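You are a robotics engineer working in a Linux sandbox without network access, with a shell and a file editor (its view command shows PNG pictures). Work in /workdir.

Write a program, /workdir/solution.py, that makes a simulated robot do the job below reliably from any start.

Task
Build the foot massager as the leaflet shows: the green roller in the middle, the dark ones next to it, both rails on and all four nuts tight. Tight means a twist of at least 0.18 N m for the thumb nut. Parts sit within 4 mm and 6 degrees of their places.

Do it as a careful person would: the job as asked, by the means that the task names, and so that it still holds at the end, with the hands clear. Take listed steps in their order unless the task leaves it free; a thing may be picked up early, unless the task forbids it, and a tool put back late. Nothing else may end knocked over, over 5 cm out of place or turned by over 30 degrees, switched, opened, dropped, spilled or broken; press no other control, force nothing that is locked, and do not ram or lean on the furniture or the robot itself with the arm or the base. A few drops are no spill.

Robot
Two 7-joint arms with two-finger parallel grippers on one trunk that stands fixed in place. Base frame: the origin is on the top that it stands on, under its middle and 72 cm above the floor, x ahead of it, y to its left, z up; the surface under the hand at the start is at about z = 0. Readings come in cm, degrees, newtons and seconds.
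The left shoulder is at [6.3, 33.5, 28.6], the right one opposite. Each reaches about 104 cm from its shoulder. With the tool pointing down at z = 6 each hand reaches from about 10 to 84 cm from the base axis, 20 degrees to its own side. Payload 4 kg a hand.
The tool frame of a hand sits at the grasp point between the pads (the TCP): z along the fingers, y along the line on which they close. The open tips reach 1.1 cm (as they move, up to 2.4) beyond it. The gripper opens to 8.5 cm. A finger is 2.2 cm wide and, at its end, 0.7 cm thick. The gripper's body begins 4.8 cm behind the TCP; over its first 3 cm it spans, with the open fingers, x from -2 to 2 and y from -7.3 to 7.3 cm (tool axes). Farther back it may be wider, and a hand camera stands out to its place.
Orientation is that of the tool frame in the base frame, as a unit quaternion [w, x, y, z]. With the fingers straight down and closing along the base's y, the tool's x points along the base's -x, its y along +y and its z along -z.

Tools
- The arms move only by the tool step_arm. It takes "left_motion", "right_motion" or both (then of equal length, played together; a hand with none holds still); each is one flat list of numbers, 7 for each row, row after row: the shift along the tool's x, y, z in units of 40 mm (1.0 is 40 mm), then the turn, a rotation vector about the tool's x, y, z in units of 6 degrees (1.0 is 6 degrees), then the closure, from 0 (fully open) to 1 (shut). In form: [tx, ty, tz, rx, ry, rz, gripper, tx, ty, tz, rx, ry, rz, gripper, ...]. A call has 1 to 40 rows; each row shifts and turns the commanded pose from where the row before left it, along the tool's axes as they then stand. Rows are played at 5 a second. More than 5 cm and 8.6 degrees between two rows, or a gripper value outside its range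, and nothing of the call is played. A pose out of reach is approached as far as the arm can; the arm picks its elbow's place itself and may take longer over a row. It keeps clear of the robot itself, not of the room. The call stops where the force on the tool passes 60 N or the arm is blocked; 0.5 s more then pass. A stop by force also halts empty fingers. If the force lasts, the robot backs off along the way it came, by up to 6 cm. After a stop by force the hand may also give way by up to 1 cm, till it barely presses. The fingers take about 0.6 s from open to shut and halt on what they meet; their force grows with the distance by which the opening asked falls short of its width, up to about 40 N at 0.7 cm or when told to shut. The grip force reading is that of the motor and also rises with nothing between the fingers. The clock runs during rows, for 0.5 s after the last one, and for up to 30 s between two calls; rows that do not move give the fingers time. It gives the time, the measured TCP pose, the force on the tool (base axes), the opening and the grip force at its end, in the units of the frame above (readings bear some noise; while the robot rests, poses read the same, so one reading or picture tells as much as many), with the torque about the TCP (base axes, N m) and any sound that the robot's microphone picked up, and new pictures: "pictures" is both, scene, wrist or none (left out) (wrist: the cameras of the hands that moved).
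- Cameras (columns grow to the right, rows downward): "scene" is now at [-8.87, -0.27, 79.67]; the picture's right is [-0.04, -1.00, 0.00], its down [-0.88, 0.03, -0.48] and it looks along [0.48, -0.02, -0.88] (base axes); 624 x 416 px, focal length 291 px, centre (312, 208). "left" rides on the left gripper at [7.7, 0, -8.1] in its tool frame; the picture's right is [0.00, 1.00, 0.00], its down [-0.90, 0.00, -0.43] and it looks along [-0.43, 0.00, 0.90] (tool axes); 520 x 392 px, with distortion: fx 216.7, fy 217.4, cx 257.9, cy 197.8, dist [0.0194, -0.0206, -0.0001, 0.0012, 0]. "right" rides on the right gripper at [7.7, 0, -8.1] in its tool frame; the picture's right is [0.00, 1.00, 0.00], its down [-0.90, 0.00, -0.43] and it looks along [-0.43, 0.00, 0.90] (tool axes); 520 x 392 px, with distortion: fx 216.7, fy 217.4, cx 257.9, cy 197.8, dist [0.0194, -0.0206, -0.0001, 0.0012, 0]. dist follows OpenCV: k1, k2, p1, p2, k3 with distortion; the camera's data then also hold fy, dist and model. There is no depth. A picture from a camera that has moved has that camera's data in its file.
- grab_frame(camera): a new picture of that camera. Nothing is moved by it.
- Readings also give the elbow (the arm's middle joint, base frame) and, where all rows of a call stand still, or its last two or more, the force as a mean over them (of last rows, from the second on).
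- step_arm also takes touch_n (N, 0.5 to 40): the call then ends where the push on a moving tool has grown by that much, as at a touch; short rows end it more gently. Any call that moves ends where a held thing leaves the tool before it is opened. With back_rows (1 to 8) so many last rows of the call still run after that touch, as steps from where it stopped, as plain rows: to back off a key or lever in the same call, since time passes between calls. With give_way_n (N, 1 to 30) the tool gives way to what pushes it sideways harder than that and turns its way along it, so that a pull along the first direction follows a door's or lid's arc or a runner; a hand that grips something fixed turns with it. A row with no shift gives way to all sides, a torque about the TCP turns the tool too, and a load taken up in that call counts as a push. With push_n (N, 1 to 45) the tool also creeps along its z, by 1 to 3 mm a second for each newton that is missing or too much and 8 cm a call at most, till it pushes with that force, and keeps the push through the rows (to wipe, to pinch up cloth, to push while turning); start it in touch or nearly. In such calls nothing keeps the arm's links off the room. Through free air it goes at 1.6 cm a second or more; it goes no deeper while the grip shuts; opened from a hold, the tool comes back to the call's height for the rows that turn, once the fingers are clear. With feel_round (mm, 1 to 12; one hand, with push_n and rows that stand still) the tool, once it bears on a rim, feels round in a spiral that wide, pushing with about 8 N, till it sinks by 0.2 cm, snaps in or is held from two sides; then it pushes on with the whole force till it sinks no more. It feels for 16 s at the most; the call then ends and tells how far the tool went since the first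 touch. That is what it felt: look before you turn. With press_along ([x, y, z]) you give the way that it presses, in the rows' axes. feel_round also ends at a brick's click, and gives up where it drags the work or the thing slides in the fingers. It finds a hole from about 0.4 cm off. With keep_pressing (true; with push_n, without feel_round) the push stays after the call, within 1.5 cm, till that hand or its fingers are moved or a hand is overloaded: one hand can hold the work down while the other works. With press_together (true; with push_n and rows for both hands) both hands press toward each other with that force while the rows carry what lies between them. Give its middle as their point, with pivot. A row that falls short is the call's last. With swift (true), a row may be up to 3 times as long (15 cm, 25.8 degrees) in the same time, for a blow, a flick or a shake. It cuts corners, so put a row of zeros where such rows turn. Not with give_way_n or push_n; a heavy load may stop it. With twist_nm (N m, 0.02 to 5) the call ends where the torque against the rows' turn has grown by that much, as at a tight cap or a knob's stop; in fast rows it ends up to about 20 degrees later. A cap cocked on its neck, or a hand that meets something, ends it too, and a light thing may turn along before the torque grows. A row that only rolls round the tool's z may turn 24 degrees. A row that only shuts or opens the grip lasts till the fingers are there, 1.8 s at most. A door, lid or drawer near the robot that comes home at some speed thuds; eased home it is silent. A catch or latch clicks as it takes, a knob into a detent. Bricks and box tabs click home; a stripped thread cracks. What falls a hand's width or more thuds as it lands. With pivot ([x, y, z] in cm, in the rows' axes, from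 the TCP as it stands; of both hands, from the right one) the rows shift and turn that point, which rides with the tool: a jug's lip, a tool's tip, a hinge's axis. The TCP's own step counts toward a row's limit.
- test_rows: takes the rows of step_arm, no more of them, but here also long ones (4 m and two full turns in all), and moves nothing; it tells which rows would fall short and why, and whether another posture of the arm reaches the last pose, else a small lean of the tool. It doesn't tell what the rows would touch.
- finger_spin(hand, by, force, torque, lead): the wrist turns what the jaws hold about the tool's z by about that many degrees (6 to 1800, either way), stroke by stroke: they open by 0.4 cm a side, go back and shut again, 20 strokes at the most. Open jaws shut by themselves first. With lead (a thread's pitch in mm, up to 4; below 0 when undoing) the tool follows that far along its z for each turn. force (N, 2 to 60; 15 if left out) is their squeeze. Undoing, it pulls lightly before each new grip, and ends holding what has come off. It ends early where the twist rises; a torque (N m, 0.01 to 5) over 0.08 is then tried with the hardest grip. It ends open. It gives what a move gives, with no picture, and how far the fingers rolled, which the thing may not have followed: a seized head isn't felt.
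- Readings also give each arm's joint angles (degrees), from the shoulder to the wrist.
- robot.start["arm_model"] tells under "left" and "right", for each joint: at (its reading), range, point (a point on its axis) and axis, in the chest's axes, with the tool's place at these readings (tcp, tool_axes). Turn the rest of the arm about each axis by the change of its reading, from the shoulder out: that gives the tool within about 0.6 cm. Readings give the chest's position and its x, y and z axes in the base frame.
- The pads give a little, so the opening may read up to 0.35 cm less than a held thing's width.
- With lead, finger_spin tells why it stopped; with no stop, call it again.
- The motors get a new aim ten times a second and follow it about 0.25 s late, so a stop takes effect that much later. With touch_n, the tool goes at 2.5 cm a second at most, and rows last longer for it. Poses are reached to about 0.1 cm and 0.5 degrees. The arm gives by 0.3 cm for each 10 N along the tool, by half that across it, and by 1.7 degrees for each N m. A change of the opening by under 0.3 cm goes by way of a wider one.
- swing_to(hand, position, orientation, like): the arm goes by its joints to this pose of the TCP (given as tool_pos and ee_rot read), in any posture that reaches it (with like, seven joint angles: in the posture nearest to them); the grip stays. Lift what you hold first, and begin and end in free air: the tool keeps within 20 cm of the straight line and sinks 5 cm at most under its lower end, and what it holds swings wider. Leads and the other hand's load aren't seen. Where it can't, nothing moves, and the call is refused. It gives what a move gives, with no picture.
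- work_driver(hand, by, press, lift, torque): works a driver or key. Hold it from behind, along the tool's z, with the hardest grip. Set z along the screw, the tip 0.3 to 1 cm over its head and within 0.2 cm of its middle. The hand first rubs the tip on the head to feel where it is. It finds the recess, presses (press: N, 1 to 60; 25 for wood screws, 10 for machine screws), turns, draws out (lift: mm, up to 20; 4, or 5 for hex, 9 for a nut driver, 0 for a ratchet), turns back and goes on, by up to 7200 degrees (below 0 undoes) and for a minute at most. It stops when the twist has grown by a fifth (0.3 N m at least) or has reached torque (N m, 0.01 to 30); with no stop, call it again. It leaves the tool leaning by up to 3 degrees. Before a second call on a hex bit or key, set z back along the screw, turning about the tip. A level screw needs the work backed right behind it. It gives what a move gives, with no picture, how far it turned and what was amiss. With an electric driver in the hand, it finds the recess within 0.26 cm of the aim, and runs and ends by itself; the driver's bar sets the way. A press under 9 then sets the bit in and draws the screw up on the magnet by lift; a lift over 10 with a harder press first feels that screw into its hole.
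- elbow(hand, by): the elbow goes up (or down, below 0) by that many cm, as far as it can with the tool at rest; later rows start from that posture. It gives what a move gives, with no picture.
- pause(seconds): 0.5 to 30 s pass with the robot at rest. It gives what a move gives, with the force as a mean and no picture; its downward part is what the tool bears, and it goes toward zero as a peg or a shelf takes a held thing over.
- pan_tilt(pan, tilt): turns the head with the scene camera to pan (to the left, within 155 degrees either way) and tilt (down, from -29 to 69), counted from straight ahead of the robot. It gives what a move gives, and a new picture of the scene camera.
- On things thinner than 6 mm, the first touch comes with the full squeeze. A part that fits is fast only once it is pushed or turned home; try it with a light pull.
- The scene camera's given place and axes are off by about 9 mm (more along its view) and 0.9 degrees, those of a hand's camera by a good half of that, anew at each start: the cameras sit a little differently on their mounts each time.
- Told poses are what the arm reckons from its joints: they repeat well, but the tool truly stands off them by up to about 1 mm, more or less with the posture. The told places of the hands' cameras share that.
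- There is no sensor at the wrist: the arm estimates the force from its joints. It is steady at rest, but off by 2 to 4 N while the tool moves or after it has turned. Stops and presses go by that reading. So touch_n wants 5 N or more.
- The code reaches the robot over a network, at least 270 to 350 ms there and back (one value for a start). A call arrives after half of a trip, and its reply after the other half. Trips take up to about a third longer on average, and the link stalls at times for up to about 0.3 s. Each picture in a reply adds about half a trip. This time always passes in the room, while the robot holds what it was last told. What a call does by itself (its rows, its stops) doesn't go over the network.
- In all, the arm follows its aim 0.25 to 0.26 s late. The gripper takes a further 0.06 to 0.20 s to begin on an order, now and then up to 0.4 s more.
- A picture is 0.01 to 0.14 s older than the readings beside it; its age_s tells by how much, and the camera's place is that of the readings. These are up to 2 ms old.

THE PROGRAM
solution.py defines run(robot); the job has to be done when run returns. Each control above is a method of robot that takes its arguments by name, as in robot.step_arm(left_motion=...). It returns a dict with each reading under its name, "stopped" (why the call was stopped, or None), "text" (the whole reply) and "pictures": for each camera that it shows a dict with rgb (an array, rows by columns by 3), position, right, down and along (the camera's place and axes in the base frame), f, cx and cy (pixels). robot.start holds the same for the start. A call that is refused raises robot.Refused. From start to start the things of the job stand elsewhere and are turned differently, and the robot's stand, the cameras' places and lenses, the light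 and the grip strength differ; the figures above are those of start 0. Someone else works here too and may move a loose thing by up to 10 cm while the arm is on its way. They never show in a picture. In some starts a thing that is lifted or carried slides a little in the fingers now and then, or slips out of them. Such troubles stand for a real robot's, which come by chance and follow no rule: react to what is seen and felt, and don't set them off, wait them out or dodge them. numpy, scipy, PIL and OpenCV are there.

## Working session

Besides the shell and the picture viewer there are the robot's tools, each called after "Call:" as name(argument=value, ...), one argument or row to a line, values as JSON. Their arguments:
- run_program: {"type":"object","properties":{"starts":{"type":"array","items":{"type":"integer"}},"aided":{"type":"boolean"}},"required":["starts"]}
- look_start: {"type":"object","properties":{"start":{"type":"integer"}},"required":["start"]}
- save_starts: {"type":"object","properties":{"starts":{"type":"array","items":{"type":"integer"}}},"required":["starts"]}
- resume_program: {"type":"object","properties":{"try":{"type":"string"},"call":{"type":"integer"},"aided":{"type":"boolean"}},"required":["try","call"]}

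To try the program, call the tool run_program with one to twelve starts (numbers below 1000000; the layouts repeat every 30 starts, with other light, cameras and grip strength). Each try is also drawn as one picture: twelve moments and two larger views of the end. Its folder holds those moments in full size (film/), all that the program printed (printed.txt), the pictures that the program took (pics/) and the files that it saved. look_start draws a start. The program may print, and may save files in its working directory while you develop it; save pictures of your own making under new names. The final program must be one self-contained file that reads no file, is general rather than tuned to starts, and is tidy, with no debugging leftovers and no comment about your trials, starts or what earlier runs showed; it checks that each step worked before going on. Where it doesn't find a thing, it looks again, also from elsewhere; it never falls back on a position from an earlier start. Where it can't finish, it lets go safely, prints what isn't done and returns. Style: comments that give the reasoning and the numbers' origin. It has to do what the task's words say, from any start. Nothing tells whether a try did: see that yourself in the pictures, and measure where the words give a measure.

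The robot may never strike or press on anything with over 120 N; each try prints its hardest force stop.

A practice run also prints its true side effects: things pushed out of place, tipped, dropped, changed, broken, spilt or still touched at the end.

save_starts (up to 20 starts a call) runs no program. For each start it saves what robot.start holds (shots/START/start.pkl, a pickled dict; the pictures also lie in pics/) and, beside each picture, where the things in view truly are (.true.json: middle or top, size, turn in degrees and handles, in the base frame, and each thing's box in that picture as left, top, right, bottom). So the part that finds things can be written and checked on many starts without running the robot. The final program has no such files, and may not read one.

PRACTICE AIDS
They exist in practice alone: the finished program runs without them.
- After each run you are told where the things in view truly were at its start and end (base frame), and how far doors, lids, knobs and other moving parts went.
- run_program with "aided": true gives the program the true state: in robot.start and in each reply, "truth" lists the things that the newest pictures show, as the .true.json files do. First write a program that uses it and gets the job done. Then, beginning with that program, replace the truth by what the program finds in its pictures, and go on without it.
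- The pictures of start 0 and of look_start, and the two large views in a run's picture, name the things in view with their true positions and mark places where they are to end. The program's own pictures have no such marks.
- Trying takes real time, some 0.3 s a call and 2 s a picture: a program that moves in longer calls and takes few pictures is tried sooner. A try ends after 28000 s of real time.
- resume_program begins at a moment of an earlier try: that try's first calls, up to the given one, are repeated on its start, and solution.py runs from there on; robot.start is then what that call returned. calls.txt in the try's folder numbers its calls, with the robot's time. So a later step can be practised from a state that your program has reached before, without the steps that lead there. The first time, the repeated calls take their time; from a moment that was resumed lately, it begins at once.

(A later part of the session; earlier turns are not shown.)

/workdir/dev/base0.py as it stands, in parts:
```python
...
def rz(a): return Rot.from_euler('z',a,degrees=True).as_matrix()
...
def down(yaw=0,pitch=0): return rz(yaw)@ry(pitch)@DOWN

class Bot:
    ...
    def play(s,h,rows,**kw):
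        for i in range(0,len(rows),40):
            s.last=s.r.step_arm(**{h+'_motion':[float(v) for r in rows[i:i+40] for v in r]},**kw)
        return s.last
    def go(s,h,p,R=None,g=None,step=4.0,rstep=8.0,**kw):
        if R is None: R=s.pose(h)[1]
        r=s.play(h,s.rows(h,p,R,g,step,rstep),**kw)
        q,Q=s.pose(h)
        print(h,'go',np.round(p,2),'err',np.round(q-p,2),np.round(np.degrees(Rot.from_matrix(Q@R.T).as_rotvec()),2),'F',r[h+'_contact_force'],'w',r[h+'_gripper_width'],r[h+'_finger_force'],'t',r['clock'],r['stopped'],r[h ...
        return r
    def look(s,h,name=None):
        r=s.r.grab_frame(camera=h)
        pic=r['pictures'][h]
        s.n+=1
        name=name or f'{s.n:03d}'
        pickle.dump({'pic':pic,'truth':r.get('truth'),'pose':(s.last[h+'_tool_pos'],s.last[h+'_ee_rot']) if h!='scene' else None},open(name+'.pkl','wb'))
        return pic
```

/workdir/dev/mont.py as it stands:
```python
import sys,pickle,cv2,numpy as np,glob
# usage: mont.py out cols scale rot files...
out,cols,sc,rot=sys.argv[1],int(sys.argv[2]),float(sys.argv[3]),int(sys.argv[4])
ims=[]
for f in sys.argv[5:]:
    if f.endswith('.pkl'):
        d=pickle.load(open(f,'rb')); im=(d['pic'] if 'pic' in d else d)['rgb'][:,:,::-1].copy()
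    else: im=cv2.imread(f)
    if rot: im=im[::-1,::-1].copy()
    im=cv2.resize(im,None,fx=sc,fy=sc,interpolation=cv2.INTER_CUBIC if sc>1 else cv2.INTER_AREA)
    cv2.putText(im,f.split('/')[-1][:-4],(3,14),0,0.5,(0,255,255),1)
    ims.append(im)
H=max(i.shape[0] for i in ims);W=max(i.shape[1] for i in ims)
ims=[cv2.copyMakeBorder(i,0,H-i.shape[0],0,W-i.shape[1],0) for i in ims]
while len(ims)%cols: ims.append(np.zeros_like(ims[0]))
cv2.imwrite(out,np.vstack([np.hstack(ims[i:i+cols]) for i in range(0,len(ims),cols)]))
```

View /workdir/v/a.png

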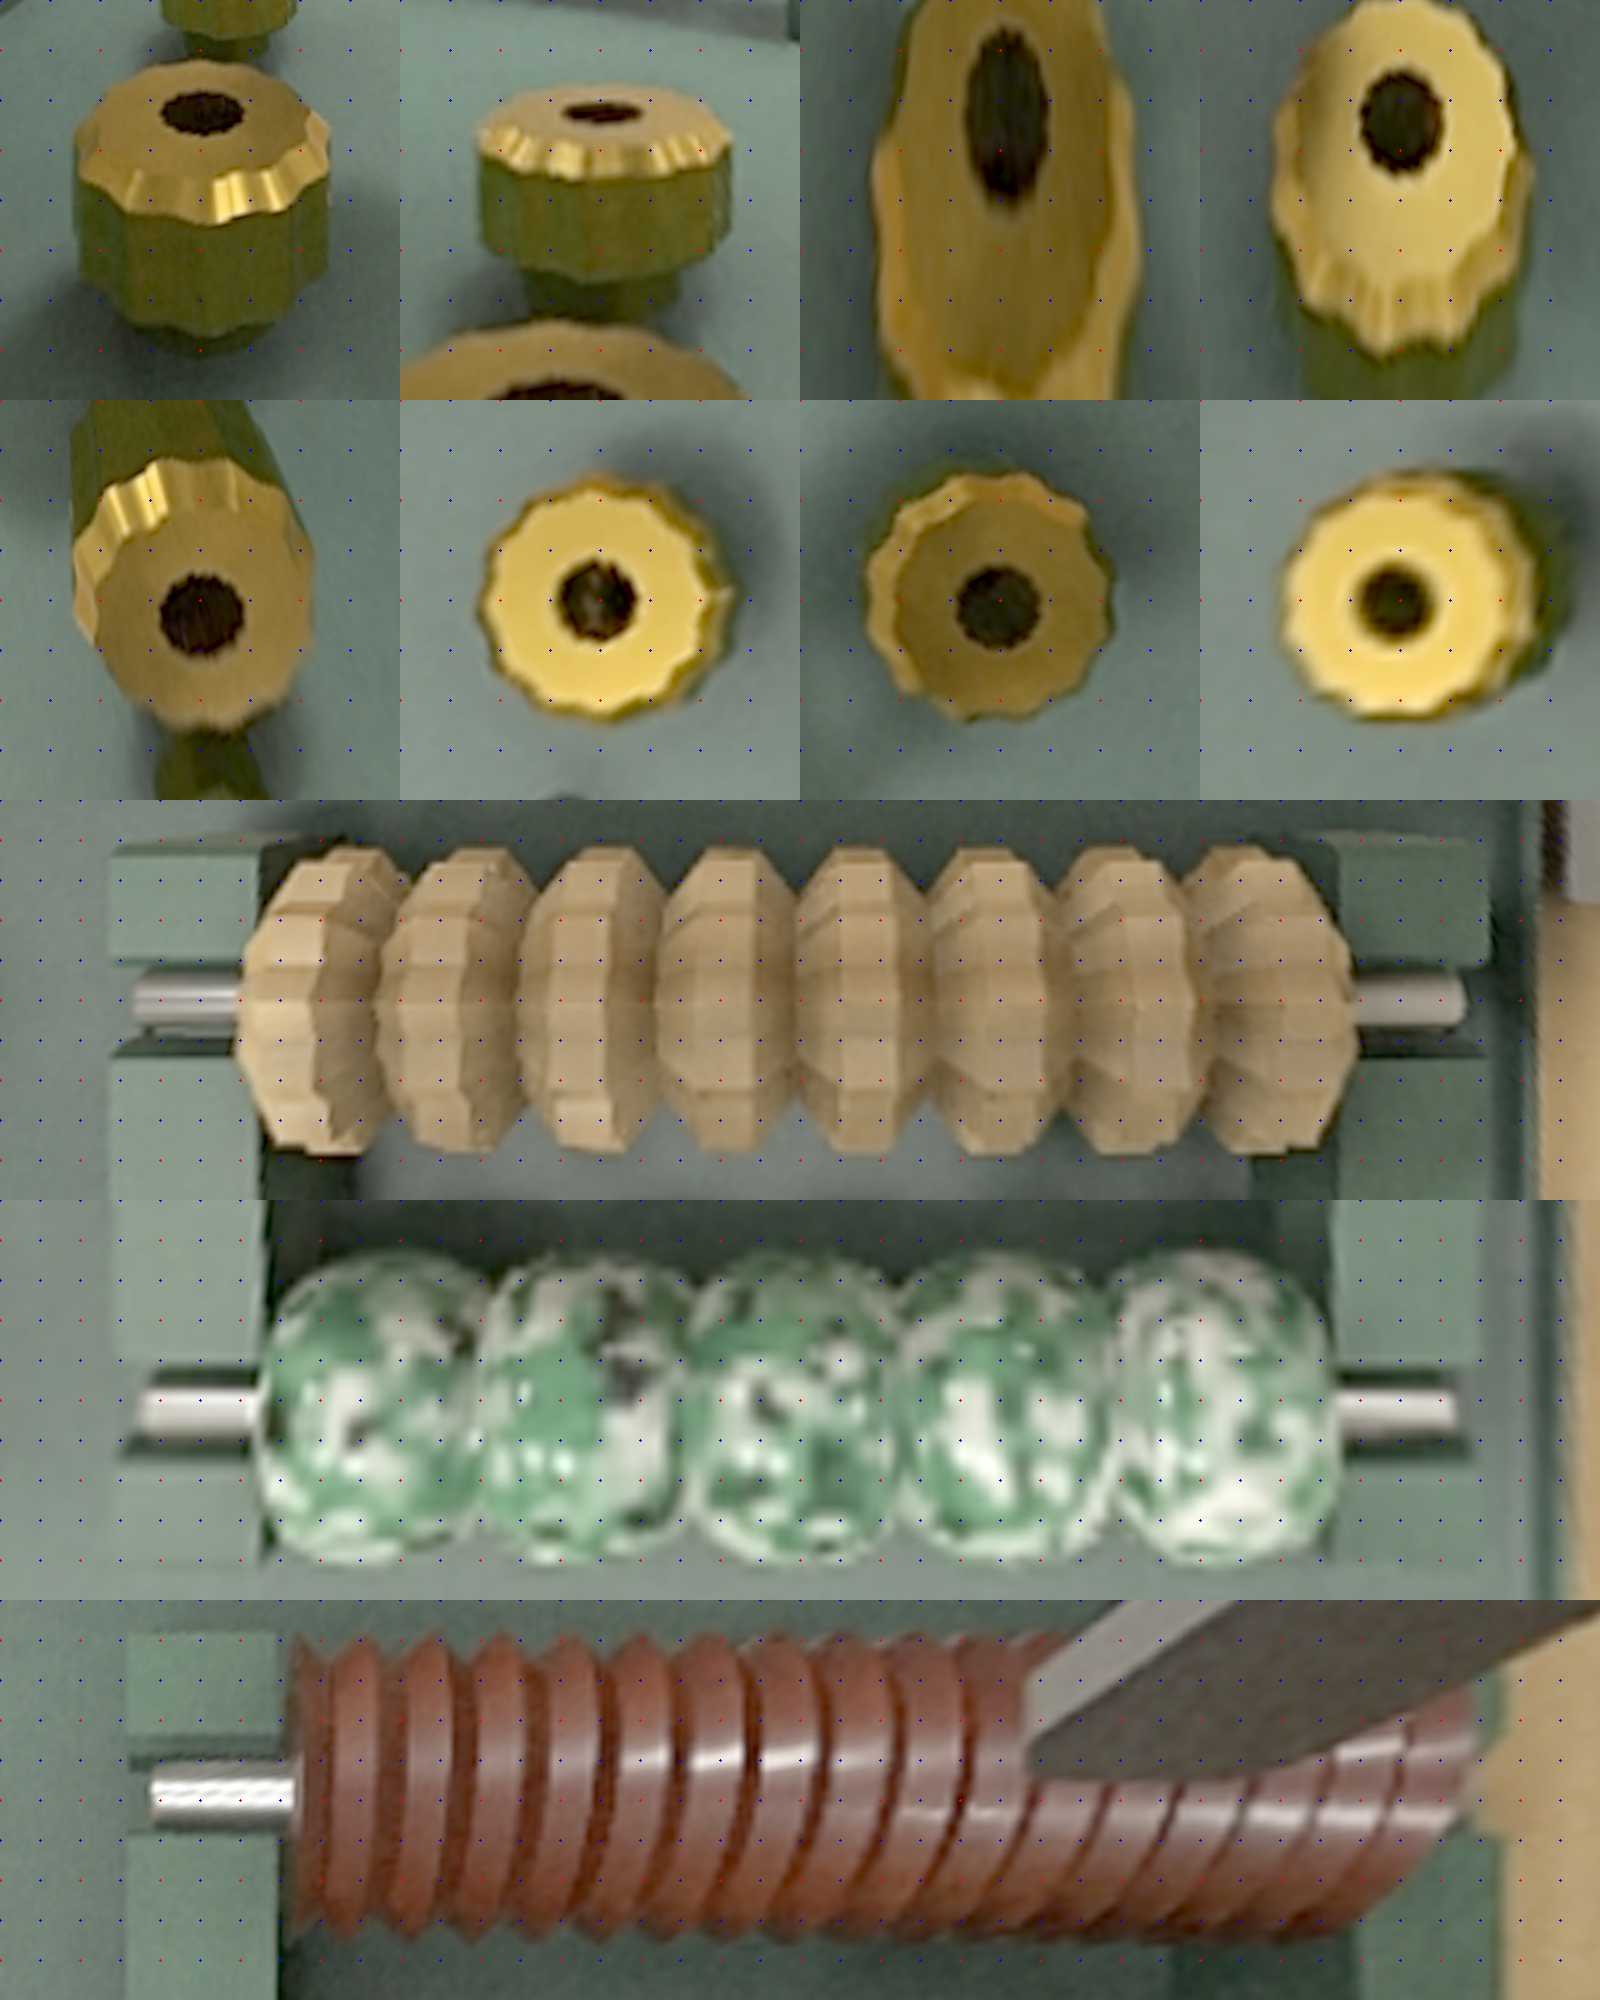

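View /workdir/v/b.png

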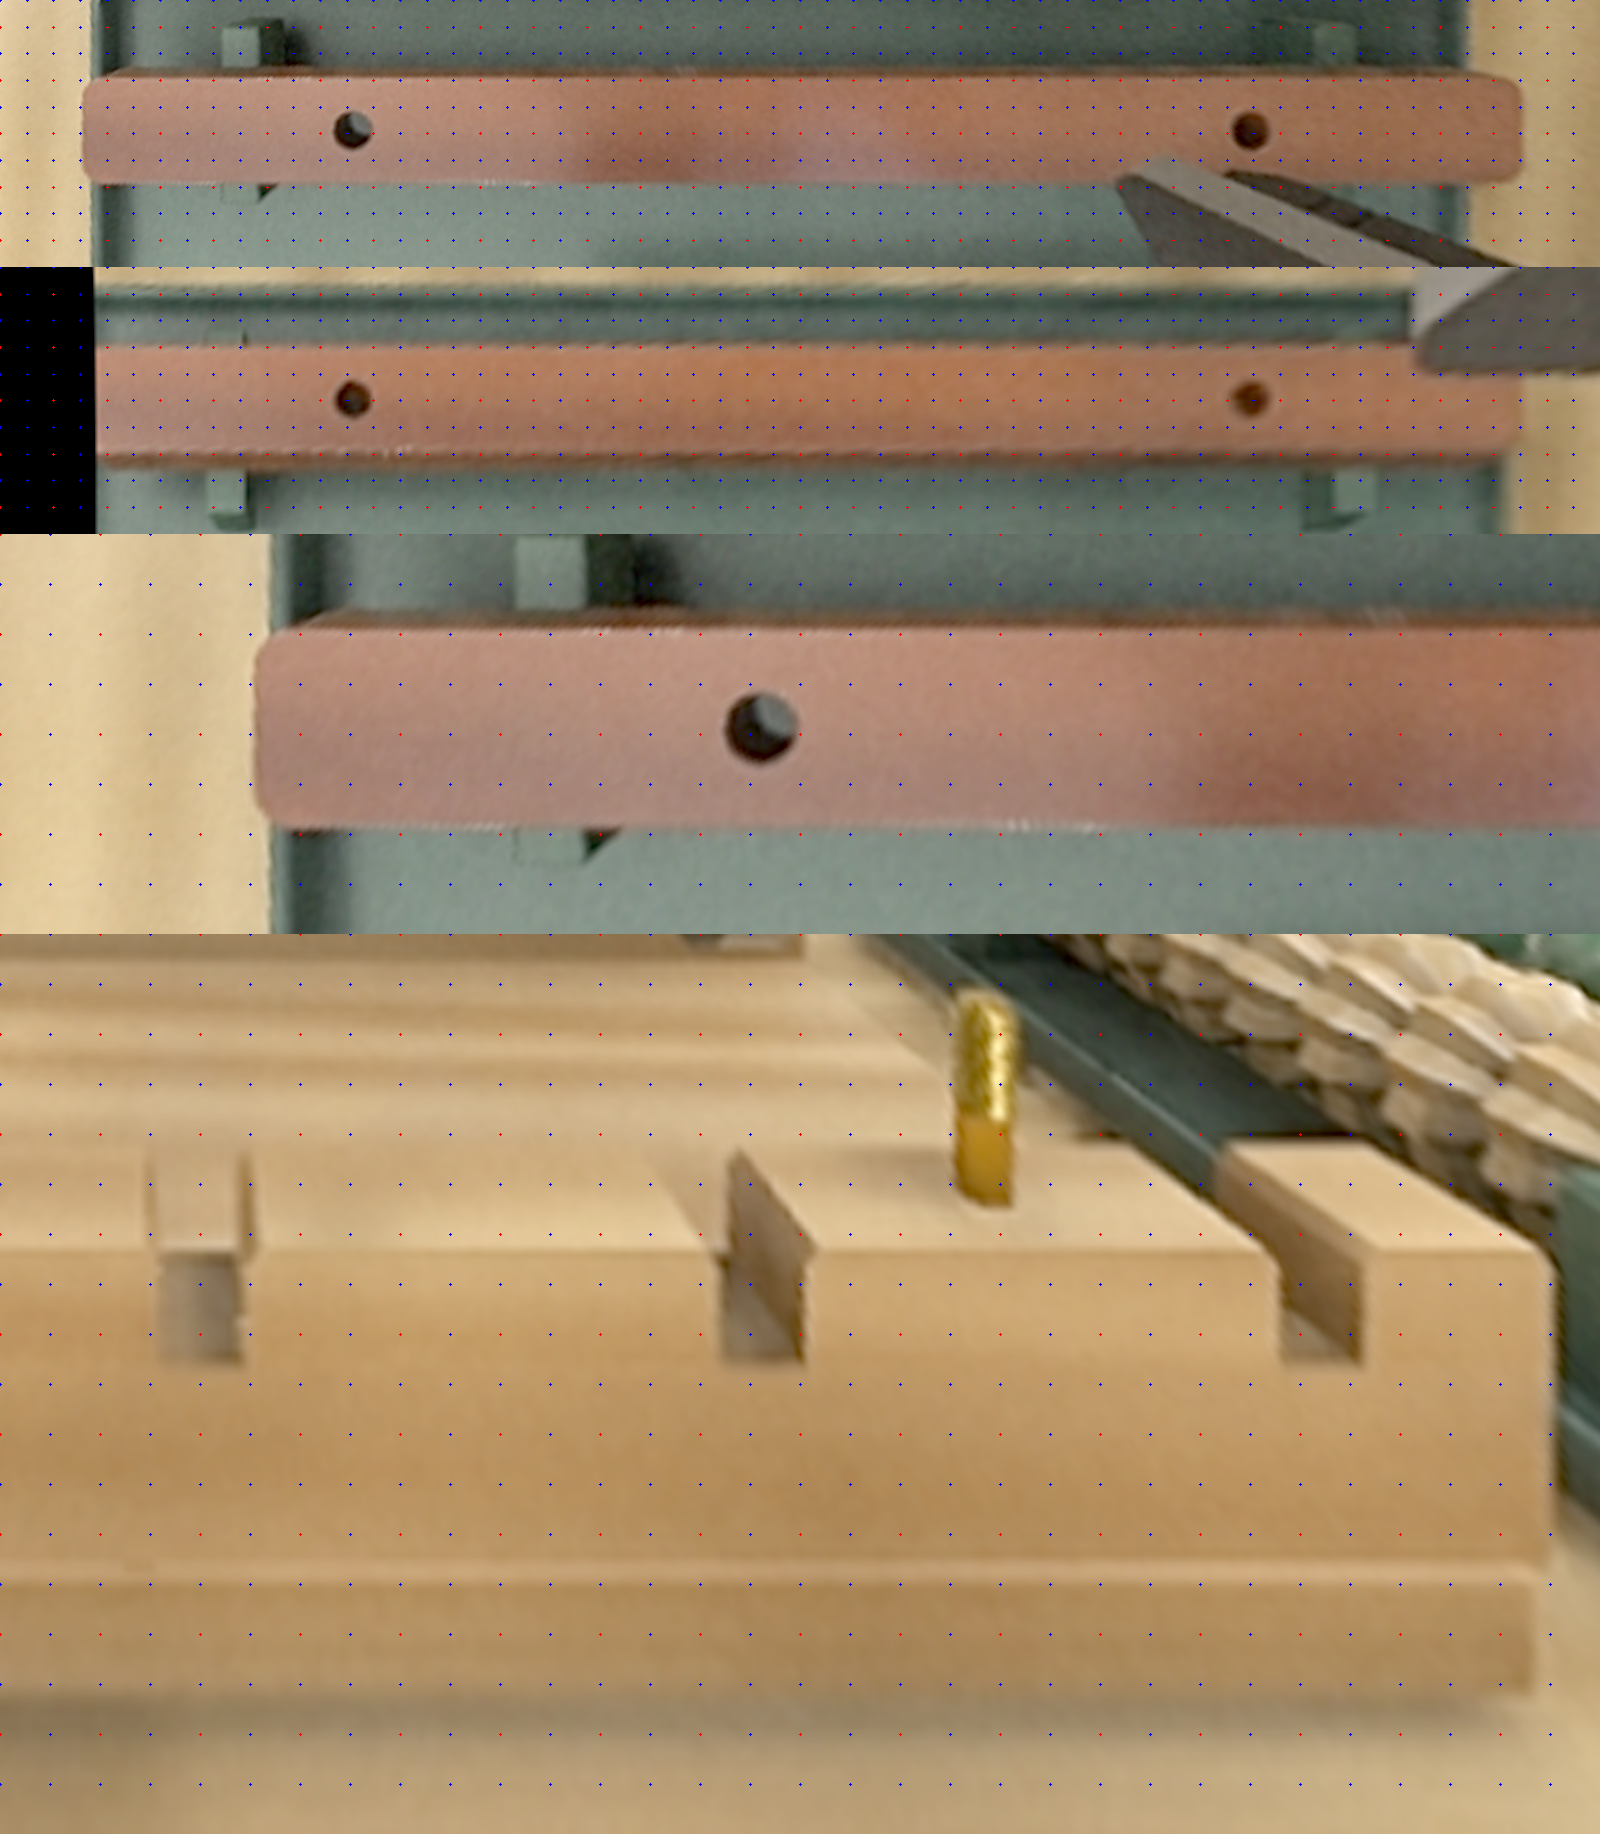

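```bash
cd /workdir; cat >> dev/base0.py <<'EOF'

def tip(w): return 1.1-4.4+np.sqrt(5.749**2-(3.7-(8.51-w)/2)**2)
def cl(w): return 1-w/8.51
def show(b,h,tag=''):
    r=b.last
    print(tag,h,r[h+'_tool_pos'],r[h+'_ee_rot'],'F',r[h+'_contact_force'],r[h+'_ft_torque'],'w',r[h+'_gripper_width'],r[h+'_finger_force'],'t',r['clock'],r['stopped'],{k:v for k,v in r.items() if k not in b.r.start and 'allow' not in k})
def grip(b,h,w):
    b.g[h]=cl(w); b.play(h,[[0,0,0,0,0,0,b.g[h]]]); show(b,h,'grip')
def truth(b,pic_h,names):
    r=b.r.grab_frame(camera=pic_h)
    print('   TRUTH',[(t['name'],t['centre'],t['yaw'],t['tilt']) for t in r['truth'] if any(n in t['name'] for n in names)])
EOF
cat dev/base0.py > solution.py; cat >> solution.py <<'EOF'

O=np.array([36.28,3.3,0]);F=rz(-86)
def run(robot):
    b=Bot(robot)
    b.go('right',[36,-25,22],down(-90)); b.go('left',[36,33,22],down(-90))
    for h,p,k,name in (('right',[40,-23.2,2.9],0,'jade'),('left',[40,27,2.9],1,'rib1'),('left',[40,39.4,2.9],-1,'rib2'),('left',[40,33.2,2.9],-2,'to1'),('right',[40,-17,2.9],2,'to2')):
        dz=tip(3.4)-0.9
        b.go(h,[p[0],p[1],12],down(-180),g=cl(4.8))
        b.go(h,[p[0],p[1],p[2]+dz],down(-180),step=2)
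        if k in(0,2): b.look(h,name+'_pre')
        grip(b,h,0)
        b.go(h,[p[0],p[1],13],down(-180),step=2)
        q=O+F@[5.6*k,0,0]
        b.go(h,q+[0,0,13],down(-176))
        b.go(h,q+[0,0,4+dz+3.5],down(-176)); b.look(h,name+'_over')
        if k==0:
            for i in range(3): b.go(h,q+[0,0,4+dz+3.5],down(-176))
            for i in range(2): b.play(h,[[0,0,0,0,0,0,1]]); show(b,h)
        b.go(h,q+[0,0,4+dz-.3],down(-176),step=.5,touch_n=6); show(b,h)
        grip(b,h,4.6)
        b.go(h,q+[0,0,13],down(-176))
        if k in(0,2): b.look(h,name+'_after')
        if name in('jade','to1','to2'): b.go(h,[36,-25 if h=='right' else 33,15],down(-180))
    # left rail to the far wall
    h='left'
    dz=tip(2.0)
    b.go(h,[36+2.8,46.5,12],down(-180),g=cl(4))
    b.go(h,[36+2.8,46.5,1.7+dz-0.1],down(-180),step=2); b.look(h,'rail_pre')
    grip(b,h,0); b.look(h,'rail_in')
    b.go(h,[36+2.8,46.5,14],down(-180),step=2)
    q=O+F@[-2.8,7.4,0]
    b.go(h,q+[0,0,14],down(-86))
    b.go(h,q+[0,0,7.4+dz],down(-86)); b.look(h,'rail_over')
    b.go(h,q+[0,0,7.4+dz],down(-86))
    b.go(h,q+[0,0,4.8+dz-.3],down(-86),step=.4,touch_n=6); show(b,h); b.look(h,'rail_down')
    grip(b,h,3.0)
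    b.go(h,q+[0,0,14],down(-86)); b.look(h,'rail_after')
    # a nut
    dz=tip(2.55)
    b.go(h,[26,28,14],down(-135),g=cl(4))
    b.go(h,[26,28,0.5+0.6+dz],down(-135),step=2); b.look(h,'nut_pre')
    grip(b,h,0); b.look(h,'nut_in')
    b.go(h,[26,28,14],down(-135),step=2)
    q=O+F@[-8.4,7.4,0]
    b.go(h,q+[0,0,14],down(-86))
    b.go(h,q+[0,0,7.5+.6+dz],down(-86)); b.look(h,'nut_over')
    b.go(h,q+[0,0,7.5+.6+dz],down(-86))
    b.go(h,q+[0,0,5.7+.6+dz],down(-86),step=.3,touch_n=6); show(b,h); b.look(h,'nut_down')
    print(b.last['text'])
    b.last=robot.finger_spin(hand=h,by=720,lead=1.0); print(b.last['text']); b.look(h,'nut_spin')
    truth(b,h,['nut','rail','frame'])
EOF
```

```text
(no output)
```

Call:
run_program(
  starts=[0],
  aided=true,
)

```text
start 0: the program ran to its end; ended at 153 s after 94 calls; force stops 0; side effects: massager frame is still touched; picture: runs/006_start0/film.png
truly, at the start (base frame, cm): massager frame middle [36.3, 3.3, 3.5], turned -86.0 degrees; ribbed roller middle [40.0, 39.4, 2.9], turned -90.0 degrees; toothed roller middle [40.0, 33.2, 2.9], turned -90.0 degrees; ribbed roller middle [40.0, 27.0, 2.9], turned -90.0 degrees; cover rail middle [36.0, 46.5, 2.2], turned 0.0 degrees; toothed roller middle [40.0, -17.0, 2.9], turned -90.0 degrees; jade roller middle [40.0, -23.2, 2.9], turned -90.0 degrees; cover rail middle [34.5, -40.5, 1.5], turned -22.0 degrees; thumb nut middle [26.0, 28.0, 1.4], turned -90.0 degrees; thumb nut middle [26.0, 36.0, 1.4], turned -90.0 degrees; thumb nut middle [26.0, -18.0, 1.4], turned -90.0 degrees; thumb nut middle [26.8, -23.6, 1.4], turned -131.0 degrees; rubber bands drawer middle [67.7, 0.4, 30.4], slid to 0.0 (shut 0.0, open 9.0); spare batteries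 drawer middle [67.7, -8.8, 37.0], slid to 0.0 (shut 0.0, open 9.0); hose washers drawer middle [67.7, 0.4, 37.0], slid to 0.0 (shut 0.0, open 9.0); foot massager leaflet middle [60.9, 5.0, 13.3], turned -90.0 degrees
truly, at the end (base frame, cm): massager frame middle [36.3, 3.3, 3.5], turned -86.0 degrees; ribbed roller middle [35.9, 8.9, 4.0], turned -86.0 degrees; toothed roller middle [35.6, 14.5, 4.0], turned -86.0 degrees; ribbed roller middle [36.7, -2.2, 4.0], turned -86.0 degrees; cover rail middle [43.7, 3.8, 6.0], turned 94.0 degrees; toothed roller middle [37.1, -7.8, 4.0], turned -86.0 degrees; jade roller middle [36.2, 3.4, 4.0], turned -86.0 degrees; cover rail middle [34.5, -40.5, 1.5], turned -22.0 degrees; thumb nut middle [26.0, 28.0, 1.4], turned -90.0 degrees; thumb nut middle [26.0, 36.0, 1.4], turned -90.0 degrees; thumb nut middle [26.0, -18.0, 1.4], turned -90.0 degrees; thumb nut middle [26.8, -23.6, 1.4], turned -131.0 degrees; green spares tray middle [36.0, -26.5, 1.6], turned -90.0 degrees; foot massager leaflet middle [60.9, 5.0, 13.3], turned -90.0 degrees; green roller tray middle [36.0, 36.5, 1.6], turned -90.0 degrees; spare pegs drawer middle [67.7, 9.6, 30.4], slid to 0.0 (shut 0.0, open 9.0)
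truly, parts that move: rubber bands drawer slides from 0 (shut) to 90 (open) mm: 0 at the start, 0 to 0 on the way, 0 at the end; spare batteries drawer slides from 0 (shut) to 90 (open) mm: 0 at the start, 0 to 0 on the way, 0 at the end; hose washers drawer slides from 0 (shut) to 90 (open) mm: 0 at the start, 0 to 0 on the way, 0 at the end; flat batteries drawer slides from 0 (shut) to 90 (open) mm: 0 at the start, 0 to 0 on the way, 0 at the end; coat buttons drawer slides from 0 (shut) to 90 (open) mm: 0 at the start, 0 to 0 on the way, 0 at the end; spare pegs drawer slides from 0 (shut) to 90 (open) mm: 0 at the start, 0 to 0 on the way, 0 at the end
left hand): the force on the tool changed by as much as was asked; the commanded pose now lies on the row's line, as far along as the tool got {'stopped in row 7 (left hand)': "the force on the tool changed by as much as was asked; the commanded pose now lies on the row's line, as far along as the tool got"}
clock: 149.1
left_tool_pos: [43.12, 12.23, 9.29]
left_ee_rot: [-0.001, 0.682, 0.731, 0.0]
left_contact_force: [0.6, -0.3, 0.8]
left_ft_torque: [-0.06, 0.09, 0.11]
left_gripper_width: 0.0
left_finger_force: 29.9
left_joint angles: [13.6, 34.4, -22.3, 107.1, 18.6, 42.2, -140.5]
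left_elbow: [28.99, 27.98, 63.4]
right_tool_pos: [36.06, -24.9, 15.02]
right_ee_rot: [0.002, 1.0, 0.004, -0.002]
right_contact_force: [1.2, -0.3, -0.4]
right_ft_torque: [0.34, 0.32, 0.03]
right_gripper_width: 4.6
right_finger_force: 0.1
right_joint angles: [22.1, 14.0, 8.5, 124.2, -2.9, 42.2, -11.2]
right_elbow: [15.7, -29.61, 69.41]
left joints allow a turn about the tool's z of: [360.0, -110.0]
chest position: [-0.02, -0.01, 28.57]
chest axes: [[1.0, 0.0, 0.0], [0.0, 1.0, 0.0], [0.0, 0.0, 1.0]]
head pan, tilt: [-2.2, 61.3]
stopped in row 7 (left hand): the force on the tool changed by as much as was asked; the commanded pose now lies on the row's line, as far along as the tool got
clock: 152.0
left_tool_pos: [43.14, 12.22, 9.29]
left_ee_rot: [-0.001, 0.682, 0.731, 0.0]
left_contact_force: [0.3, -0.8, 0.5]
left_mean force: [0.38, -0.48, 0.46]
left_ft_torque: [0.0, 0.06, 0.11]
left_gripper_width: 0.0
left_finger_force: 32.2
left_joint angles: [13.7, 34.4, -22.3, 107.2, 18.7, 42.2, -140.5]
left_elbow: [28.99, 27.98, 63.4]
right_tool_pos: [36.06, -24.9, 15.03]
right_ee_rot: [0.002, 1.0, 0.004, -0.002]
right_contact_force: [-0.1, 0.0, -0.7]
right_mean force: [0.36, -0.14, -0.49]
right_ft_torque: [0.28, 0.12, 0.03]
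right_gripper_width: 4.6
right_finger_force: 0.1
right_joint angles: [22.1, 14.0, 8.5, 124.2, -2.9, 42.2, -11.2]
right_elbow: [15.7, -29.61, 69.41]
chest position: [-0.02, -0.01, 28.57]
chest axes: [[1.0, 0.0, 0.0], [0.0, 1.0, 0.0], [0.0, 0.0, 1.0]]
head pan, tilt: [-2.2, 61.3]
fingers rolled: 0.0
strokes: 0
stopped: the jaws are shut, and hold nothing
   TRUTH [('massager frame', [36.3, 3.3, 3.5], -86.0, 0), ('cover rail', [43.7, 3.8, 6.0], 94.0, 10), ('cover rail', [34.5, -40.5, 1.5], -22.0, 5), ('thumb nut', [26.0, 28.0, 1.4], -90.0, 0), ('thumb nut', [26.0, 36.0, 1.4], -90.0, 0), ('thumb nut', [26.0, -18.0, 1.4], -90.0, 0), ('thumb nut', [26.8, -23.6, 1.4], -131.0, 0)]
```

```bash
cd /workdir; R=runs/006_start0; cut -c1-190 $R/printed.txt | head -110; python3 dev/mont.py v/a.png 4 0.9 1 $R/{jade_pre,jade_over,jade_after,rib1_over,to1_over,to2_pre,to2_over,to2_after,rail_pre,rail_in,rail_over,rail_down,rail_after,nut_pre,nut_in,nut_over}.pkl
```

```text
right go [ 36 -25  22] err [-0.01 -0.04 -0.04] [ 0.08  0.08 -0.16] F [1.3, -0.6, 1.7] w 8.51 0.0 t 3.1 None [6.9, 7.0, -8.4, 116.8, 1.1, 56.4, 73.9]
left go [36 33 22] err [-0.06  0.02 -0.04] [ 0.24  0.08 -0.16] F [-0.4, 0.3, 0.6] w 8.51 0.1 t 6.4 None [39.6, 5.6, 43.6, 119.7, -4.4, 56.4, -83.6]
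right go [ 40.  -23.2  12. ] err [-0.06 -0.06  0.02] [-0.11 -0.11 -0.23] F [-0.4, -2.2, 1.9] w 4.85 0.0 t 9.7 None [21.5, 21.9, 7.3, 119.8, -4.2, 38.5, -11.6]
right go [ 40.   -23.2    4.33] err [-0.02  0.03 -0.03] [-0.11 -0.11 -0.11] F [0.5, -3.1, 2.3] w 4.81 0.0 t 11.3 None [19.7, 32.6, 5.0, 123.8, -6.5, 23.9, -9.7]
grip right [40.0, -23.16, 4.36] [0.001, 1.0, 0.003, 0.003] F [-1.0, -2.0, 1.2] [-0.12, -0.08, 1.2] w 3.44 39.4 t 13.9 None {'left_mean force': [-0.12, -1.72, 0.77], 'right_mean force': [0.05
right go [ 40.  -23.2  13. ] err [0.04 0.   0.  ] [-0.    0.23 -0.  ] F [0.4, -2.8, -0.7] w 3.44 39.5 t 15.7 None [21.3, 20.9, 7.0, 118.7, -3.9, 40.8, -11.7]
right go [36.28  3.3  13.  ] err [0.03 0.03 0.05] [ 0.1   0.35 -0.33] F [-0.1, -2.1, -0.9] w 3.4 39.9 t 18.0 None [53.1, 33.0, 5.0, 96.1, -3.8, 51.1, -42.8]
right go [36.28  3.3   8.93] err [0.09 0.   0.05] [ 0.12 -0.23  0.24] F [1.6, -3.1, 0.2] w 3.4 39.8 t 19.2 None [53.0, 36.6, 4.6, 98.9, -3.8, 44.4, -42.4]
right go [36.28  3.3   8.93] err [-0.06 -0.01 -0.04] [ 0.12 -0.23  0.24] F [1.9, -2.9, 0.4] w 3.4 39.1 t 20.8 None [53.2, 36.6, 4.6, 99.1, -3.8, 44.2, -42.5]
right go [36.28  3.3   8.93] err [ 0.08 -0.01  0.03] [-0.36  0.33 -0.33] F [1.3, -1.5, -0.4] w 3.4 39.2 t 21.8 None [53.1, 37.0, 4.7, 98.1, -4.0, 45.5, -42.8]
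right go [36.28  3.3   8.93] err [-0.06  0.    0.03] [ 0.12 -0.23  0.24] F [0.2, -4.2, -0.2] w 3.4 39.3 t 22.9 None [53.2, 36.6, 4.6, 99.1, -3.8, 44.3, -42.5]
 right [36.22, 3.29, 8.95] [-0.001, 0.999, 0.037, 0.002] F [-0.1, -4.3, 0.3] [0.32, 0.2, 1.23] w 3.4 40.0 t 23.9 None {'left_mean force': [0.65, 0.1, 0.83], 'right_mean force': [0.12, -4.29,
 right [36.22, 3.29, 8.95] [-0.001, 0.999, 0.037, 0.002] F [-0.4, -3.6, 0.4] [0.19, 0.15, 1.24] w 3.4 39.8 t 25.0 None {'left_mean force': [0.8, 0.34, 1.0], 'right_mean force': [-0.18, -3.93
right go [36.28  3.3   5.13] err [0.   0.04 0.47] [ 0.13 -0.34  0.13] F [0.6, 0.3, -2.5] w 3.4 39.7 t 27.6 stopped in row 8 (right hand): the force on the tool changed by as much as was aske
 right [36.28, 3.34, 5.6] [-0.001, 0.999, 0.036, 0.003] F [0.6, 0.3, -2.5] [-0.18, 0.08, -0.07] w 3.4 39.7 t 27.6 stopped in row 8 (right hand): the force on the tool changed by as much as w
grip right [36.29, 3.34, 5.61] [-0.002, 0.999, 0.036, -0.002] F [1.2, 1.6, -0.2] [-0.34, 0.07, -0.08] w 4.6 0.1 t 28.9 None {'left_mean force': [0.57, -0.46, 1.12], 'right_mean force': [0.67
right go [36.28  3.3  13.  ] err [ 0.01 -0.03 -0.02] [ 0.12 -0.22 -0.45] F [1.3, -0.6, 0.4] w 4.6 0.0 t 30.1 None [53.4, 32.8, 5.0, 96.7, -3.4, 50.4, -43.4]
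right go [ 36 -25  15] err [ 0.08 -0.05  0.12] [0.11 0.23 0.23] F [1.4, 1.6, -0.5] w 4.6 0.0 t 33.1 None [22.2, 13.8, 9.3, 124.3, -3.5, 42.2, -10.4]
left go [40 27 12] err [ 0.05 -0.01  0.03] [ 0.11  0.11 -0.34] F [-1.9, -1.1, 0.4] w 4.85 0.0 t 36.4 None [24.1, 21.6, 18.3, 121.3, -10.5, 38.7, 1.5]
left go [40.   27.    4.33] err [-0.09 -0.01 -0.04] [ 0.23 -0.11  0.34] F [-0.7, -0.8, 0.5] w 4.85 0.0 t 38.0 None [20.1, 32.2, 13.6, 125.8, -17.8, 23.6, 7.5]
grip left [39.97, 27.03, 4.37] [-0.001, 1.0, 0.004, 0.003] F [-0.7, -2.3, 2.0] [0.46, 0.55, 0.28] w 3.44 39.7 t 39.8 None {'left_mean force': [-0.9, -1.73, 0.86], 'right_mean force': [0.15, 
left go [40 27 13] err [0.01 0.03 0.03] [-0.11  0.23 -0.11] F [-0.4, -0.7, -0.4] w 3.44 40.2 t 41.6 None [24.8, 20.4, 19.4, 120.5, -10.4, 40.8, 1.4]
left go [36.67 -2.29 13.  ] err [ 0.05  0.06 -0.03] [-0.12  0.11  0.01] F [-3.3, 0.4, -1.9] w 3.44 39.7 t 44.9 None [60.1, 32.9, 17.2, 97.9, -12.2, 51.0, -41.7]
left go [36.67 -2.29  8.93] err [ 0.02 -0.05  0.06] [-0.12  0.11 -0.1 ] F [-0.3, -1.2, -0.6] w 3.44 39.5 t 46.9 None [59.3, 36.7, 15.9, 100.1, -13.5, 45.1, -40.7]
left go [36.67 -2.29  5.13] err [-0.    0.05  0.35] [-0.11 -0.    0.01] F [-3.0, 0.7, 1.0] w 3.4 39.8 t 50.1 stopped in row 8 (left hand): the force on the tool changed by as much as was ask
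 left [36.67, -2.24, 5.48] [0.001, 0.999, 0.035, 0.0] F [-3.0, 0.7, 1.0] [0.01, -0.31, 0.28] w 3.4 39.8 t 50.1 stopped in row 8 (left hand): the force on the tool changed by as much as was a
grip left [36.62, -2.28, 5.46] [0.001, 0.999, 0.035, 0.0] F [-1.7, 0.5, 0.6] [-0.3, -0.35, 0.37] w 4.6 0.1 t 51.4 None {'left_mean force': [-2.06, 0.1, 0.19], 'right_mean force': [0.6, 0.67,
left go [36.67 -2.29 13.  ] err [-0.05 -0.03  0.08] [ 0.01 -0.23 -0.1 ] F [1.1, 0.4, -0.3] w 4.6 0.0 t 52.6 None [60.3, 32.8, 16.9, 97.9, -11.4, 50.9, -42.7]
left go [40.  39.4 12. ] err [-0.11  0.09  0.04] [0.   0.   0.11] F [-0.8, -0.5, -1.1] w 4.81 0.1 t 55.7 None [4.2, 21.6, 19.6, 121.5, -11.3, 38.7, 23.0]
left go [40.   39.4   4.33] err [-0.02 -0.04  0.03] [0.34 0.   0.11] F [-1.1, -1.1, 0.5] w 4.81 0.0 t 57.5 None [-0.6, 32.2, 13.5, 125.4, -17.3, 24.0, 27.8]
grip left [40.0, 39.36, 4.4] [-0.003, 1.0, 0.001, 0.001] F [-2.2, 1.0, 0.4] [-0.25, -0.32, 0.02] w 3.4 39.8 t 58.9 None {'left_mean force': [-1.75, 0.37, 0.45], 'right_mean force': [0.68, -0
left go [40.  39.4 13. ] err [ 0.07 -0.01 -0.04] [-0.23  0.23  0.11] F [-1.9, -0.8, -1.3] w 3.4 39.4 t 60.8 None [4.0, 20.7, 19.2, 120.3, -10.5, 40.8, 22.0]
left go [35.89  8.89 13.  ] err [-0.07  0.12 -0.09] [ 0.34  0.01 -0.45] F [-2.1, 1.2, -2.4] w 3.4 39.2 t 64.0 None [50.4, 24.2, 15.5, 113.9, -8.9, 43.2, -33.3]
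left go [35.89  8.89  8.93] err [ 0.01 -0.08 -0.01] [-0.23 -0.01  0.13] F [-0.5, 0.8, 0.3] w 3.4 39.8 t 65.8 None [48.7, 28.8, 13.6, 116.4, -11.5, 35.9, -31.4]
left go [35.89  8.89  5.13] err [0.   0.01 0.35] [-0.23 -0.01  0.13] F [-0.1, -1.5, -0.7] w 3.4 40.2 t 69.1 stopped in row 8 (left hand): the force on the tool changed by as much as was aske
 left [35.89, 8.9, 5.48] [0.002, 0.999, 0.036, 0.0] F [-0.1, -1.5, -0.7] [0.17, -0.06, -0.01] w 3.4 40.2 t 69.1 stopped in row 8 (left hand): the force on the tool changed by as much as was 
grip left [35.89, 8.87, 5.47] [0.002, 0.999, 0.036, 0.0] F [-2.0, -0.5, -0.8] [-0.04, -0.24, 0.03] w 4.6 0.0 t 70.4 None {'left_mean force': [-1.34, -0.6, 0.19], 'right_mean force': [-0.21, 
left go [35.89  8.89 13.  ] err [ 0.03 -0.06  0.09] [ 0.23 -0.11  0.13] F [-0.3, -1.4, -0.4] w 4.6 0.0 t 71.8 None [51.8, 24.2, 17.3, 113.6, -9.9, 43.6, -32.9]
left go [40.  33.2 12. ] err [ 0.04  0.04 -0.06] [ 0.    0.   -0.23] F [-2.2, -1.7, -0.3] w 4.85 0.1 t 74.0 None [13.0, 21.1, 17.6, 122.3, -10.3, 37.9, 11.7]
left go [40.   33.2   4.33] err [-0.04 -0.03 -0.  ] [ 0.23  0.11 -0.11] F [0.6, -0.6, -1.0] w 4.85 0.1 t 75.7 None [9.6, 31.9, 13.3, 126.5, -17.4, 23.3, 18.0]
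grip left [39.95, 33.17, 4.36] [-0.002, 1.0, 0.004, 0.0] F [-0.9, -0.5, -1.2] [0.22, -0.09, 0.01] w 3.44 39.6 t 77.7 None {'left_mean force': [-0.34, -1.21, -1.18], 'right_mean force': [1.11
left go [40.  33.2 13. ] err [0.   0.07 0.05] [-0.46 -0.   -0.11] F [-0.7, -0.5, -2.0] w 3.44 39.8 t 79.6 None [14.0, 19.7, 19.2, 121.6, -10.6, 40.2, 12.3]
left go [35.5  14.47 13.  ] err [ 0.01  0.08 -0.17] [ 0.23 -0.11 -0.45] F [-0.4, -1.5, -1.0] w 3.44 40.1 t 82.2 None [44.5, 20.7, 16.0, 120.3, -8.3, 40.1, -26.8]
left go [35.5  14.47  8.93] err [-0.04 -0.04 -0.01] [-0.24  0.34  0.36] F [-1.8, -2.1, -1.8] w 3.44 40.1 t 83.2 None [42.2, 25.8, 13.8, 122.7, -11.5, 32.9, -24.4]
left go [35.5  14.47  5.13] err [0.03 0.07 0.35] [-0.11 -0.12  0.01] F [-0.4, 1.2, 1.0] w 3.44 39.7 t 86.5 stopped in row 8 (left hand): the force on the tool changed by as much as was asked
 left [35.53, 14.54, 5.48] [0.001, 0.999, 0.035, 0.001] F [-0.4, 1.2, 1.0] [-0.25, -0.14, -0.01] w 3.44 39.7 t 86.5 stopped in row 8 (left hand): the force on the tool changed by as much as 
grip left [35.53, 14.53, 5.47] [-0.004, 0.999, 0.035, 0.002] F [-1.0, 1.6, 0.0] [-0.24, -0.21, 0.1] w 4.6 0.0 t 87.9 None {'left_mean force': [-1.03, 1.65, 0.65], 'right_mean force': [1.03, 
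left go [35.5  14.47 13.  ] err [-0.02  0.03 -0.02] [-0.23 -0.12  0.13] F [0.0, 1.3, 0.1] w 4.6 0.0 t 89.3 None [44.1, 20.3, 15.7, 120.4, -8.5, 40.1, -26.9]
left go [36 33 15] err [0.03 0.   0.07] [-0.23  0.11 -0.34] F [-1.5, 0.9, 1.1] w 4.6 0.0 t 91.4 None [16.4, 12.9, 20.0, 126.4, -6.9, 41.7, 8.7]
right go [ 40 -17  12] err [ 0.02 -0.07 -0.05] [-0.    0.23  0.23] F [1.4, 0.5, 0.0] w 4.81 0.0 t 93.3 None [30.2, 24.3, 7.0, 115.6, -4.5, 40.5, -20.2]
right go [ 40.   -17.     4.33] err [0.   0.03 0.05] [-0.11 -0.23 -0.23] F [0.6, -0.8, 0.0] w 4.81 0.0 t 95.0 None [29.1, 33.9, 5.4, 119.8, -6.3, 26.4, -19.1]
grip right [40.02, -16.94, 4.44] [0.0, 1.0, -0.002, 0.003] F [0.8, 0.9, -0.9] [-0.18, 0.09, -0.05] w 3.44 39.8 t 97.0 None {'left_mean force': [-0.34, -0.13, 0.31], 'right_mean force': [0.73
right go [ 40 -17  13] err [ 0.    0.02 -0.02] [-0.    0.11 -0.23] F [0.2, 2.3, -0.4] w 3.44 39.6 t 98.8 None [30.4, 23.1, 7.1, 115.0, -4.2, 42.2, -20.9]
right go [37.06 -7.87 13.  ] err [-0.03 -0.02 -0.07] [0.   0.   0.24] F [0.8, 0.5, 0.1] w 3.44 39.8 t 100.3 None [42.4, 25.5, 4.9, 110.8, -3.0, 43.9, -31.7]
right go [37.06 -7.87  8.93] err [-0.01  0.05  0.06] [ 0.12 -0.11  0.13] F [1.1, 2.3, 0.3] w 3.44 40.0 t 101.4 None [42.0, 29.9, 4.3, 113.2, -3.6, 36.9, -31.3]
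right go [37.06 -7.87  5.13] err [0.01 0.   0.41] [ 0.   -0.11 -0.22] F [-0.2, 0.7, -1.6] w 3.44 40.0 t 104.6 stopped in row 8 (right hand): the force on the tool changed by as much as was a
 right [37.07, -7.87, 5.54] [0.0, 0.999, 0.033, 0.001] F [-0.2, 0.7, -1.6] [0.23, 0.1, -0.03] w 3.44 40.0 t 104.6 stopped in row 8 (right hand): the force on the tool changed by as much as w
grip right [37.09, -7.9, 5.52] [0.0, 0.999, 0.033, 0.001] F [0.4, 0.2, -0.6] [0.24, 0.15, -0.11] w 4.6 0.0 t 106.1 None {'left_mean force': [-0.59, 1.95, 0.32], 'right_mean force': [0.2, 0.2
right go [37.06 -7.87 13.  ] err [-0.   -0.11  0.03] [ 0.12 -0.23 -0.22] F [0.3, 1.3, -0.7] w 4.6 0.1 t 107.3 None [42.3, 25.2, 4.9, 110.9, -2.9, 43.8, -32.1]
right go [ 36 -25  15] err [0.08 0.04 0.03] [-0.11  0.23  0.46] F [-0.5, 0.4, 0.5] w 4.6 0.1 t 109.9 None [21.9, 14.0, 8.6, 124.2, -3.0, 42.2, -10.9]
left go [38.8 46.5 12. ] err [-0.04 -0.06 -0.03] [ 0.23  0.11 -0.  ] F [-0.5, 0.5, 0.7] w 4.01 0.1 t 112.3 None [-6.2, 22.7, 20.9, 120.0, -12.2, 39.3, 35.1]
left go [38.8  46.5   4.03] err [-0.03 -0.08  0.09] [-0.34 -0.11  0.11] F [-0.8, 1.3, 2.0] w 4.01 0.1 t 113.9 None [-12.6, 33.2, 13.9, 124.0, -19.1, 24.8, 41.6]
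grip left [38.76, 46.41, 4.12] [0.003, 1.0, 0.001, 0.002] F [-0.9, 0.9, 1.6] [-0.02, -0.07, -0.17] w 1.99 40.2 t 115.7 None {'left_mean force': [-0.75, 1.49, 1.97], 'right_mean force': [-0.3
left go [38.8 46.5 14. ] err [ 0.02  0.   -0.01] [0.23 0.   0.11] F [-0.8, 1.8, -0.5] w 1.99 39.5 t 118.2 None [-4.7, 20.3, 22.7, 118.5, -11.1, 43.1, 34.2]
left go [43.47  6.61 14.  ] err [-0.12 -0.01  0.02] [-0.01  0.16 -0.44] F [0.3, 2.3, 1.1] w 1.99 39.9 t 121.7 None [70.2, 39.9, 56.4, 100.0, -37.7, 61.2, -94.3]
left go [43.47  6.61  9.83] err [ 0.02  0.   -0.02] [-0.08  0.08  0.13] F [1.2, 1.7, -0.5] w 1.99 39.0 t 123.0 None [67.9, 43.5, 52.9, 102.4, -41.6, 55.9, -91.7]
left go [43.47  6.61  9.83] err [ 0.   -0.02 -0.  ] [-0.01  0.16 -0.03] F [1.0, 1.9, 0.6] w 1.99 40.5 t 124.5 None [68.0, 43.5, 52.9, 102.4, -41.6, 56.0, -91.7]
left go [43.47  6.61  6.93] err [ 0.01 -0.05  1.2 ] [ 0.08  0.08 -0.03] F [-0.7, 0.9, 0.8] w 1.99 40.1 t 126.8 stopped in row 7 (left hand): the force on the tool changed by as much as was a
 left [43.48, 6.56, 8.13] [-0.001, 0.682, 0.731, 0.0] F [-0.7, 0.9, 0.8] [-0.24, 0.2, -0.17] w 1.99 40.1 t 126.8 stopped in row 7 (left hand): the force on the tool changed by as much as was
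grip left [43.47, 6.57, 8.14] [0.002, 0.681, 0.732, 0.003] F [-1.4, 0.4, 0.2] [-0.16, 0.08, -0.2] w 2.96 0.2 t 129.1 None {'left_mean force': [-1.56, 0.87, 0.21], 'right_mean force': [0.33, 
left go [43.47  6.61 14.  ] err [-0.02  0.05 -0.14] [ 0.08  0.08 -0.03] F [-0.8, -1.3, 0.2] w 2.96 0.0 t 131.1 None [69.6, 39.8, 55.4, 99.9, -37.1, 60.8, -95.2]
left go [26 28 14] err [0.08 0.   0.11] [-0.19  0.17 -0.08] F [-0.5, -1.8, 0.6] w 3.95 0.1 t 134.6 None [68.6, 3.4, 59.2, 142.5, -5.2, 36.0, -50.2]
left go [26.  28.   3.5] err [0.05 0.01 5.82] [-0.19  0.17  0.03] F [-1.7, -0.5, -0.5] w 3.95 0.1 t 137.7 None [-21.2, 17.9, -41.8, 144.9, 28.9, 24.5, -91.0]
grip left [26.04, 28.02, 9.31] [0.001, 0.924, 0.383, -0.002] F [-1.1, 0.0, -0.5] [-0.13, 0.0, -0.11] w 0.0 32.1 t 139.7 None {'left_mean force': [-1.25, -0.09, -0.38], 'right_mean force': [0
left go [26 28 14] err [0.06 0.   0.01] [-0.02 -0.26  0.03] F [-1.0, -0.9, -1.4] w 0.0 32.0 t 141.7 None [-37.3, 7.6, -54.8, 140.2, 10.8, 35.6, -71.1]
left go [43.08 12.2  14.  ] err [ 0.   -0.02 -0.15] [0.32 0.17 0.13] F [-1.0, -0.8, -0.6] w 0.0 32.0 t 144.1 None [13.0, 29.8, -23.4, 104.1, 15.2, 49.5, -137.6]
left go [43.08 12.2  10.5 ] err [-0.05 -0.01  0.04] [-0.24 -0.09 -0.03] F [-2.5, -0.5, -1.2] w 0.0 32.4 t 145.3 None [12.8, 32.9, -23.4, 106.9, 18.1, 43.6, -140.1]
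left go [43.08 12.2  10.5 ] err [-0.06 -0.02  0.02] [ 0.08  0.08 -0.03] F [-1.7, 0.1, -1.3] w 0.0 32.3 t 146.8 None [13.1, 33.2, -23.3, 106.5, 18.1, 44.2, -140.1]
left go [43.08 12.2   8.7 ] err [0.04 0.03 0.59] [ 0.08  0.08 -0.03] F [0.6, -0.3, 0.8] w 0.0 29.9 t 149.1 stopped in row 7 (left hand): the force on the tool changed by as much as was asked
 left [43.12, 12.23, 9.29] [-0.001, 0.682, 0.731, 0.0] F [0.6, -0.3, 0.8] [-0.06, 0.09, 0.11] w 0.0 29.9 t 149.1 stopped in row 7 (left hand): the force on the tool changed by as much as was
clock: 149.1
left_tool_pos: [43.12, 12.23, 9.29]
left_ee_rot: [-0.001, 0.682, 0.731, 0.0]
left_contact_force: [0.6, -0.3, 0.8]
left_ft_torque: [-0.06, 0.09, 0.11]
left_gripper_width: 0.0
left_finger_force: 29.9
left_joint angles: [13.6, 34.4, -22.3, 107.1, 18.6, 42.2, -140.5]
left_elbow: [28.99, 27.98, 63.4]
right_tool_pos: [36.06, -24.9, 15.02]
right_ee_rot: [0.002, 1.0, 0.004, -0.002]
right_contact_force: [1.2, -0.3, -0.4]
right_ft_torque: [0.34, 0.32, 0.03]
right_gripper_width: 4.6
right_finger_force: 0.1
right_joint angles: [22.1, 14.0, 8.5, 124.2, -2.9, 42.2, -11.2]
right_elbow: [15.7, -29.61, 69.41]
left joints allow a turn about the tool's z of: [360.0, -110.0]
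chest position: [-0.02, -0.01, 28.57]
chest axes: [[1.0, 0.0, 0.0], [0.0, 1.0, 0.0], [0.0, 0.0, 1.0]]
head pan, tilt: [-2.2, 61.3]
stopped in row 7 (left hand): the force on the tool changed by as much as was asked; the commanded pose now lies on the row's line, as far along as the tool got
clock: 152.0
left_tool_pos: [43.14, 12.22, 9.29]
left_ee_rot: [-0.001, 0.682, 0.731, 0.0]
left_contact_force: [0.3, -0.8, 0.5]
left_mean force: [0.38, -0.48, 0.46]
left_ft_torque: [0.0, 0.06, 0.11]
left_gripper_width: 0.0
left_finger_force: 32.2
```

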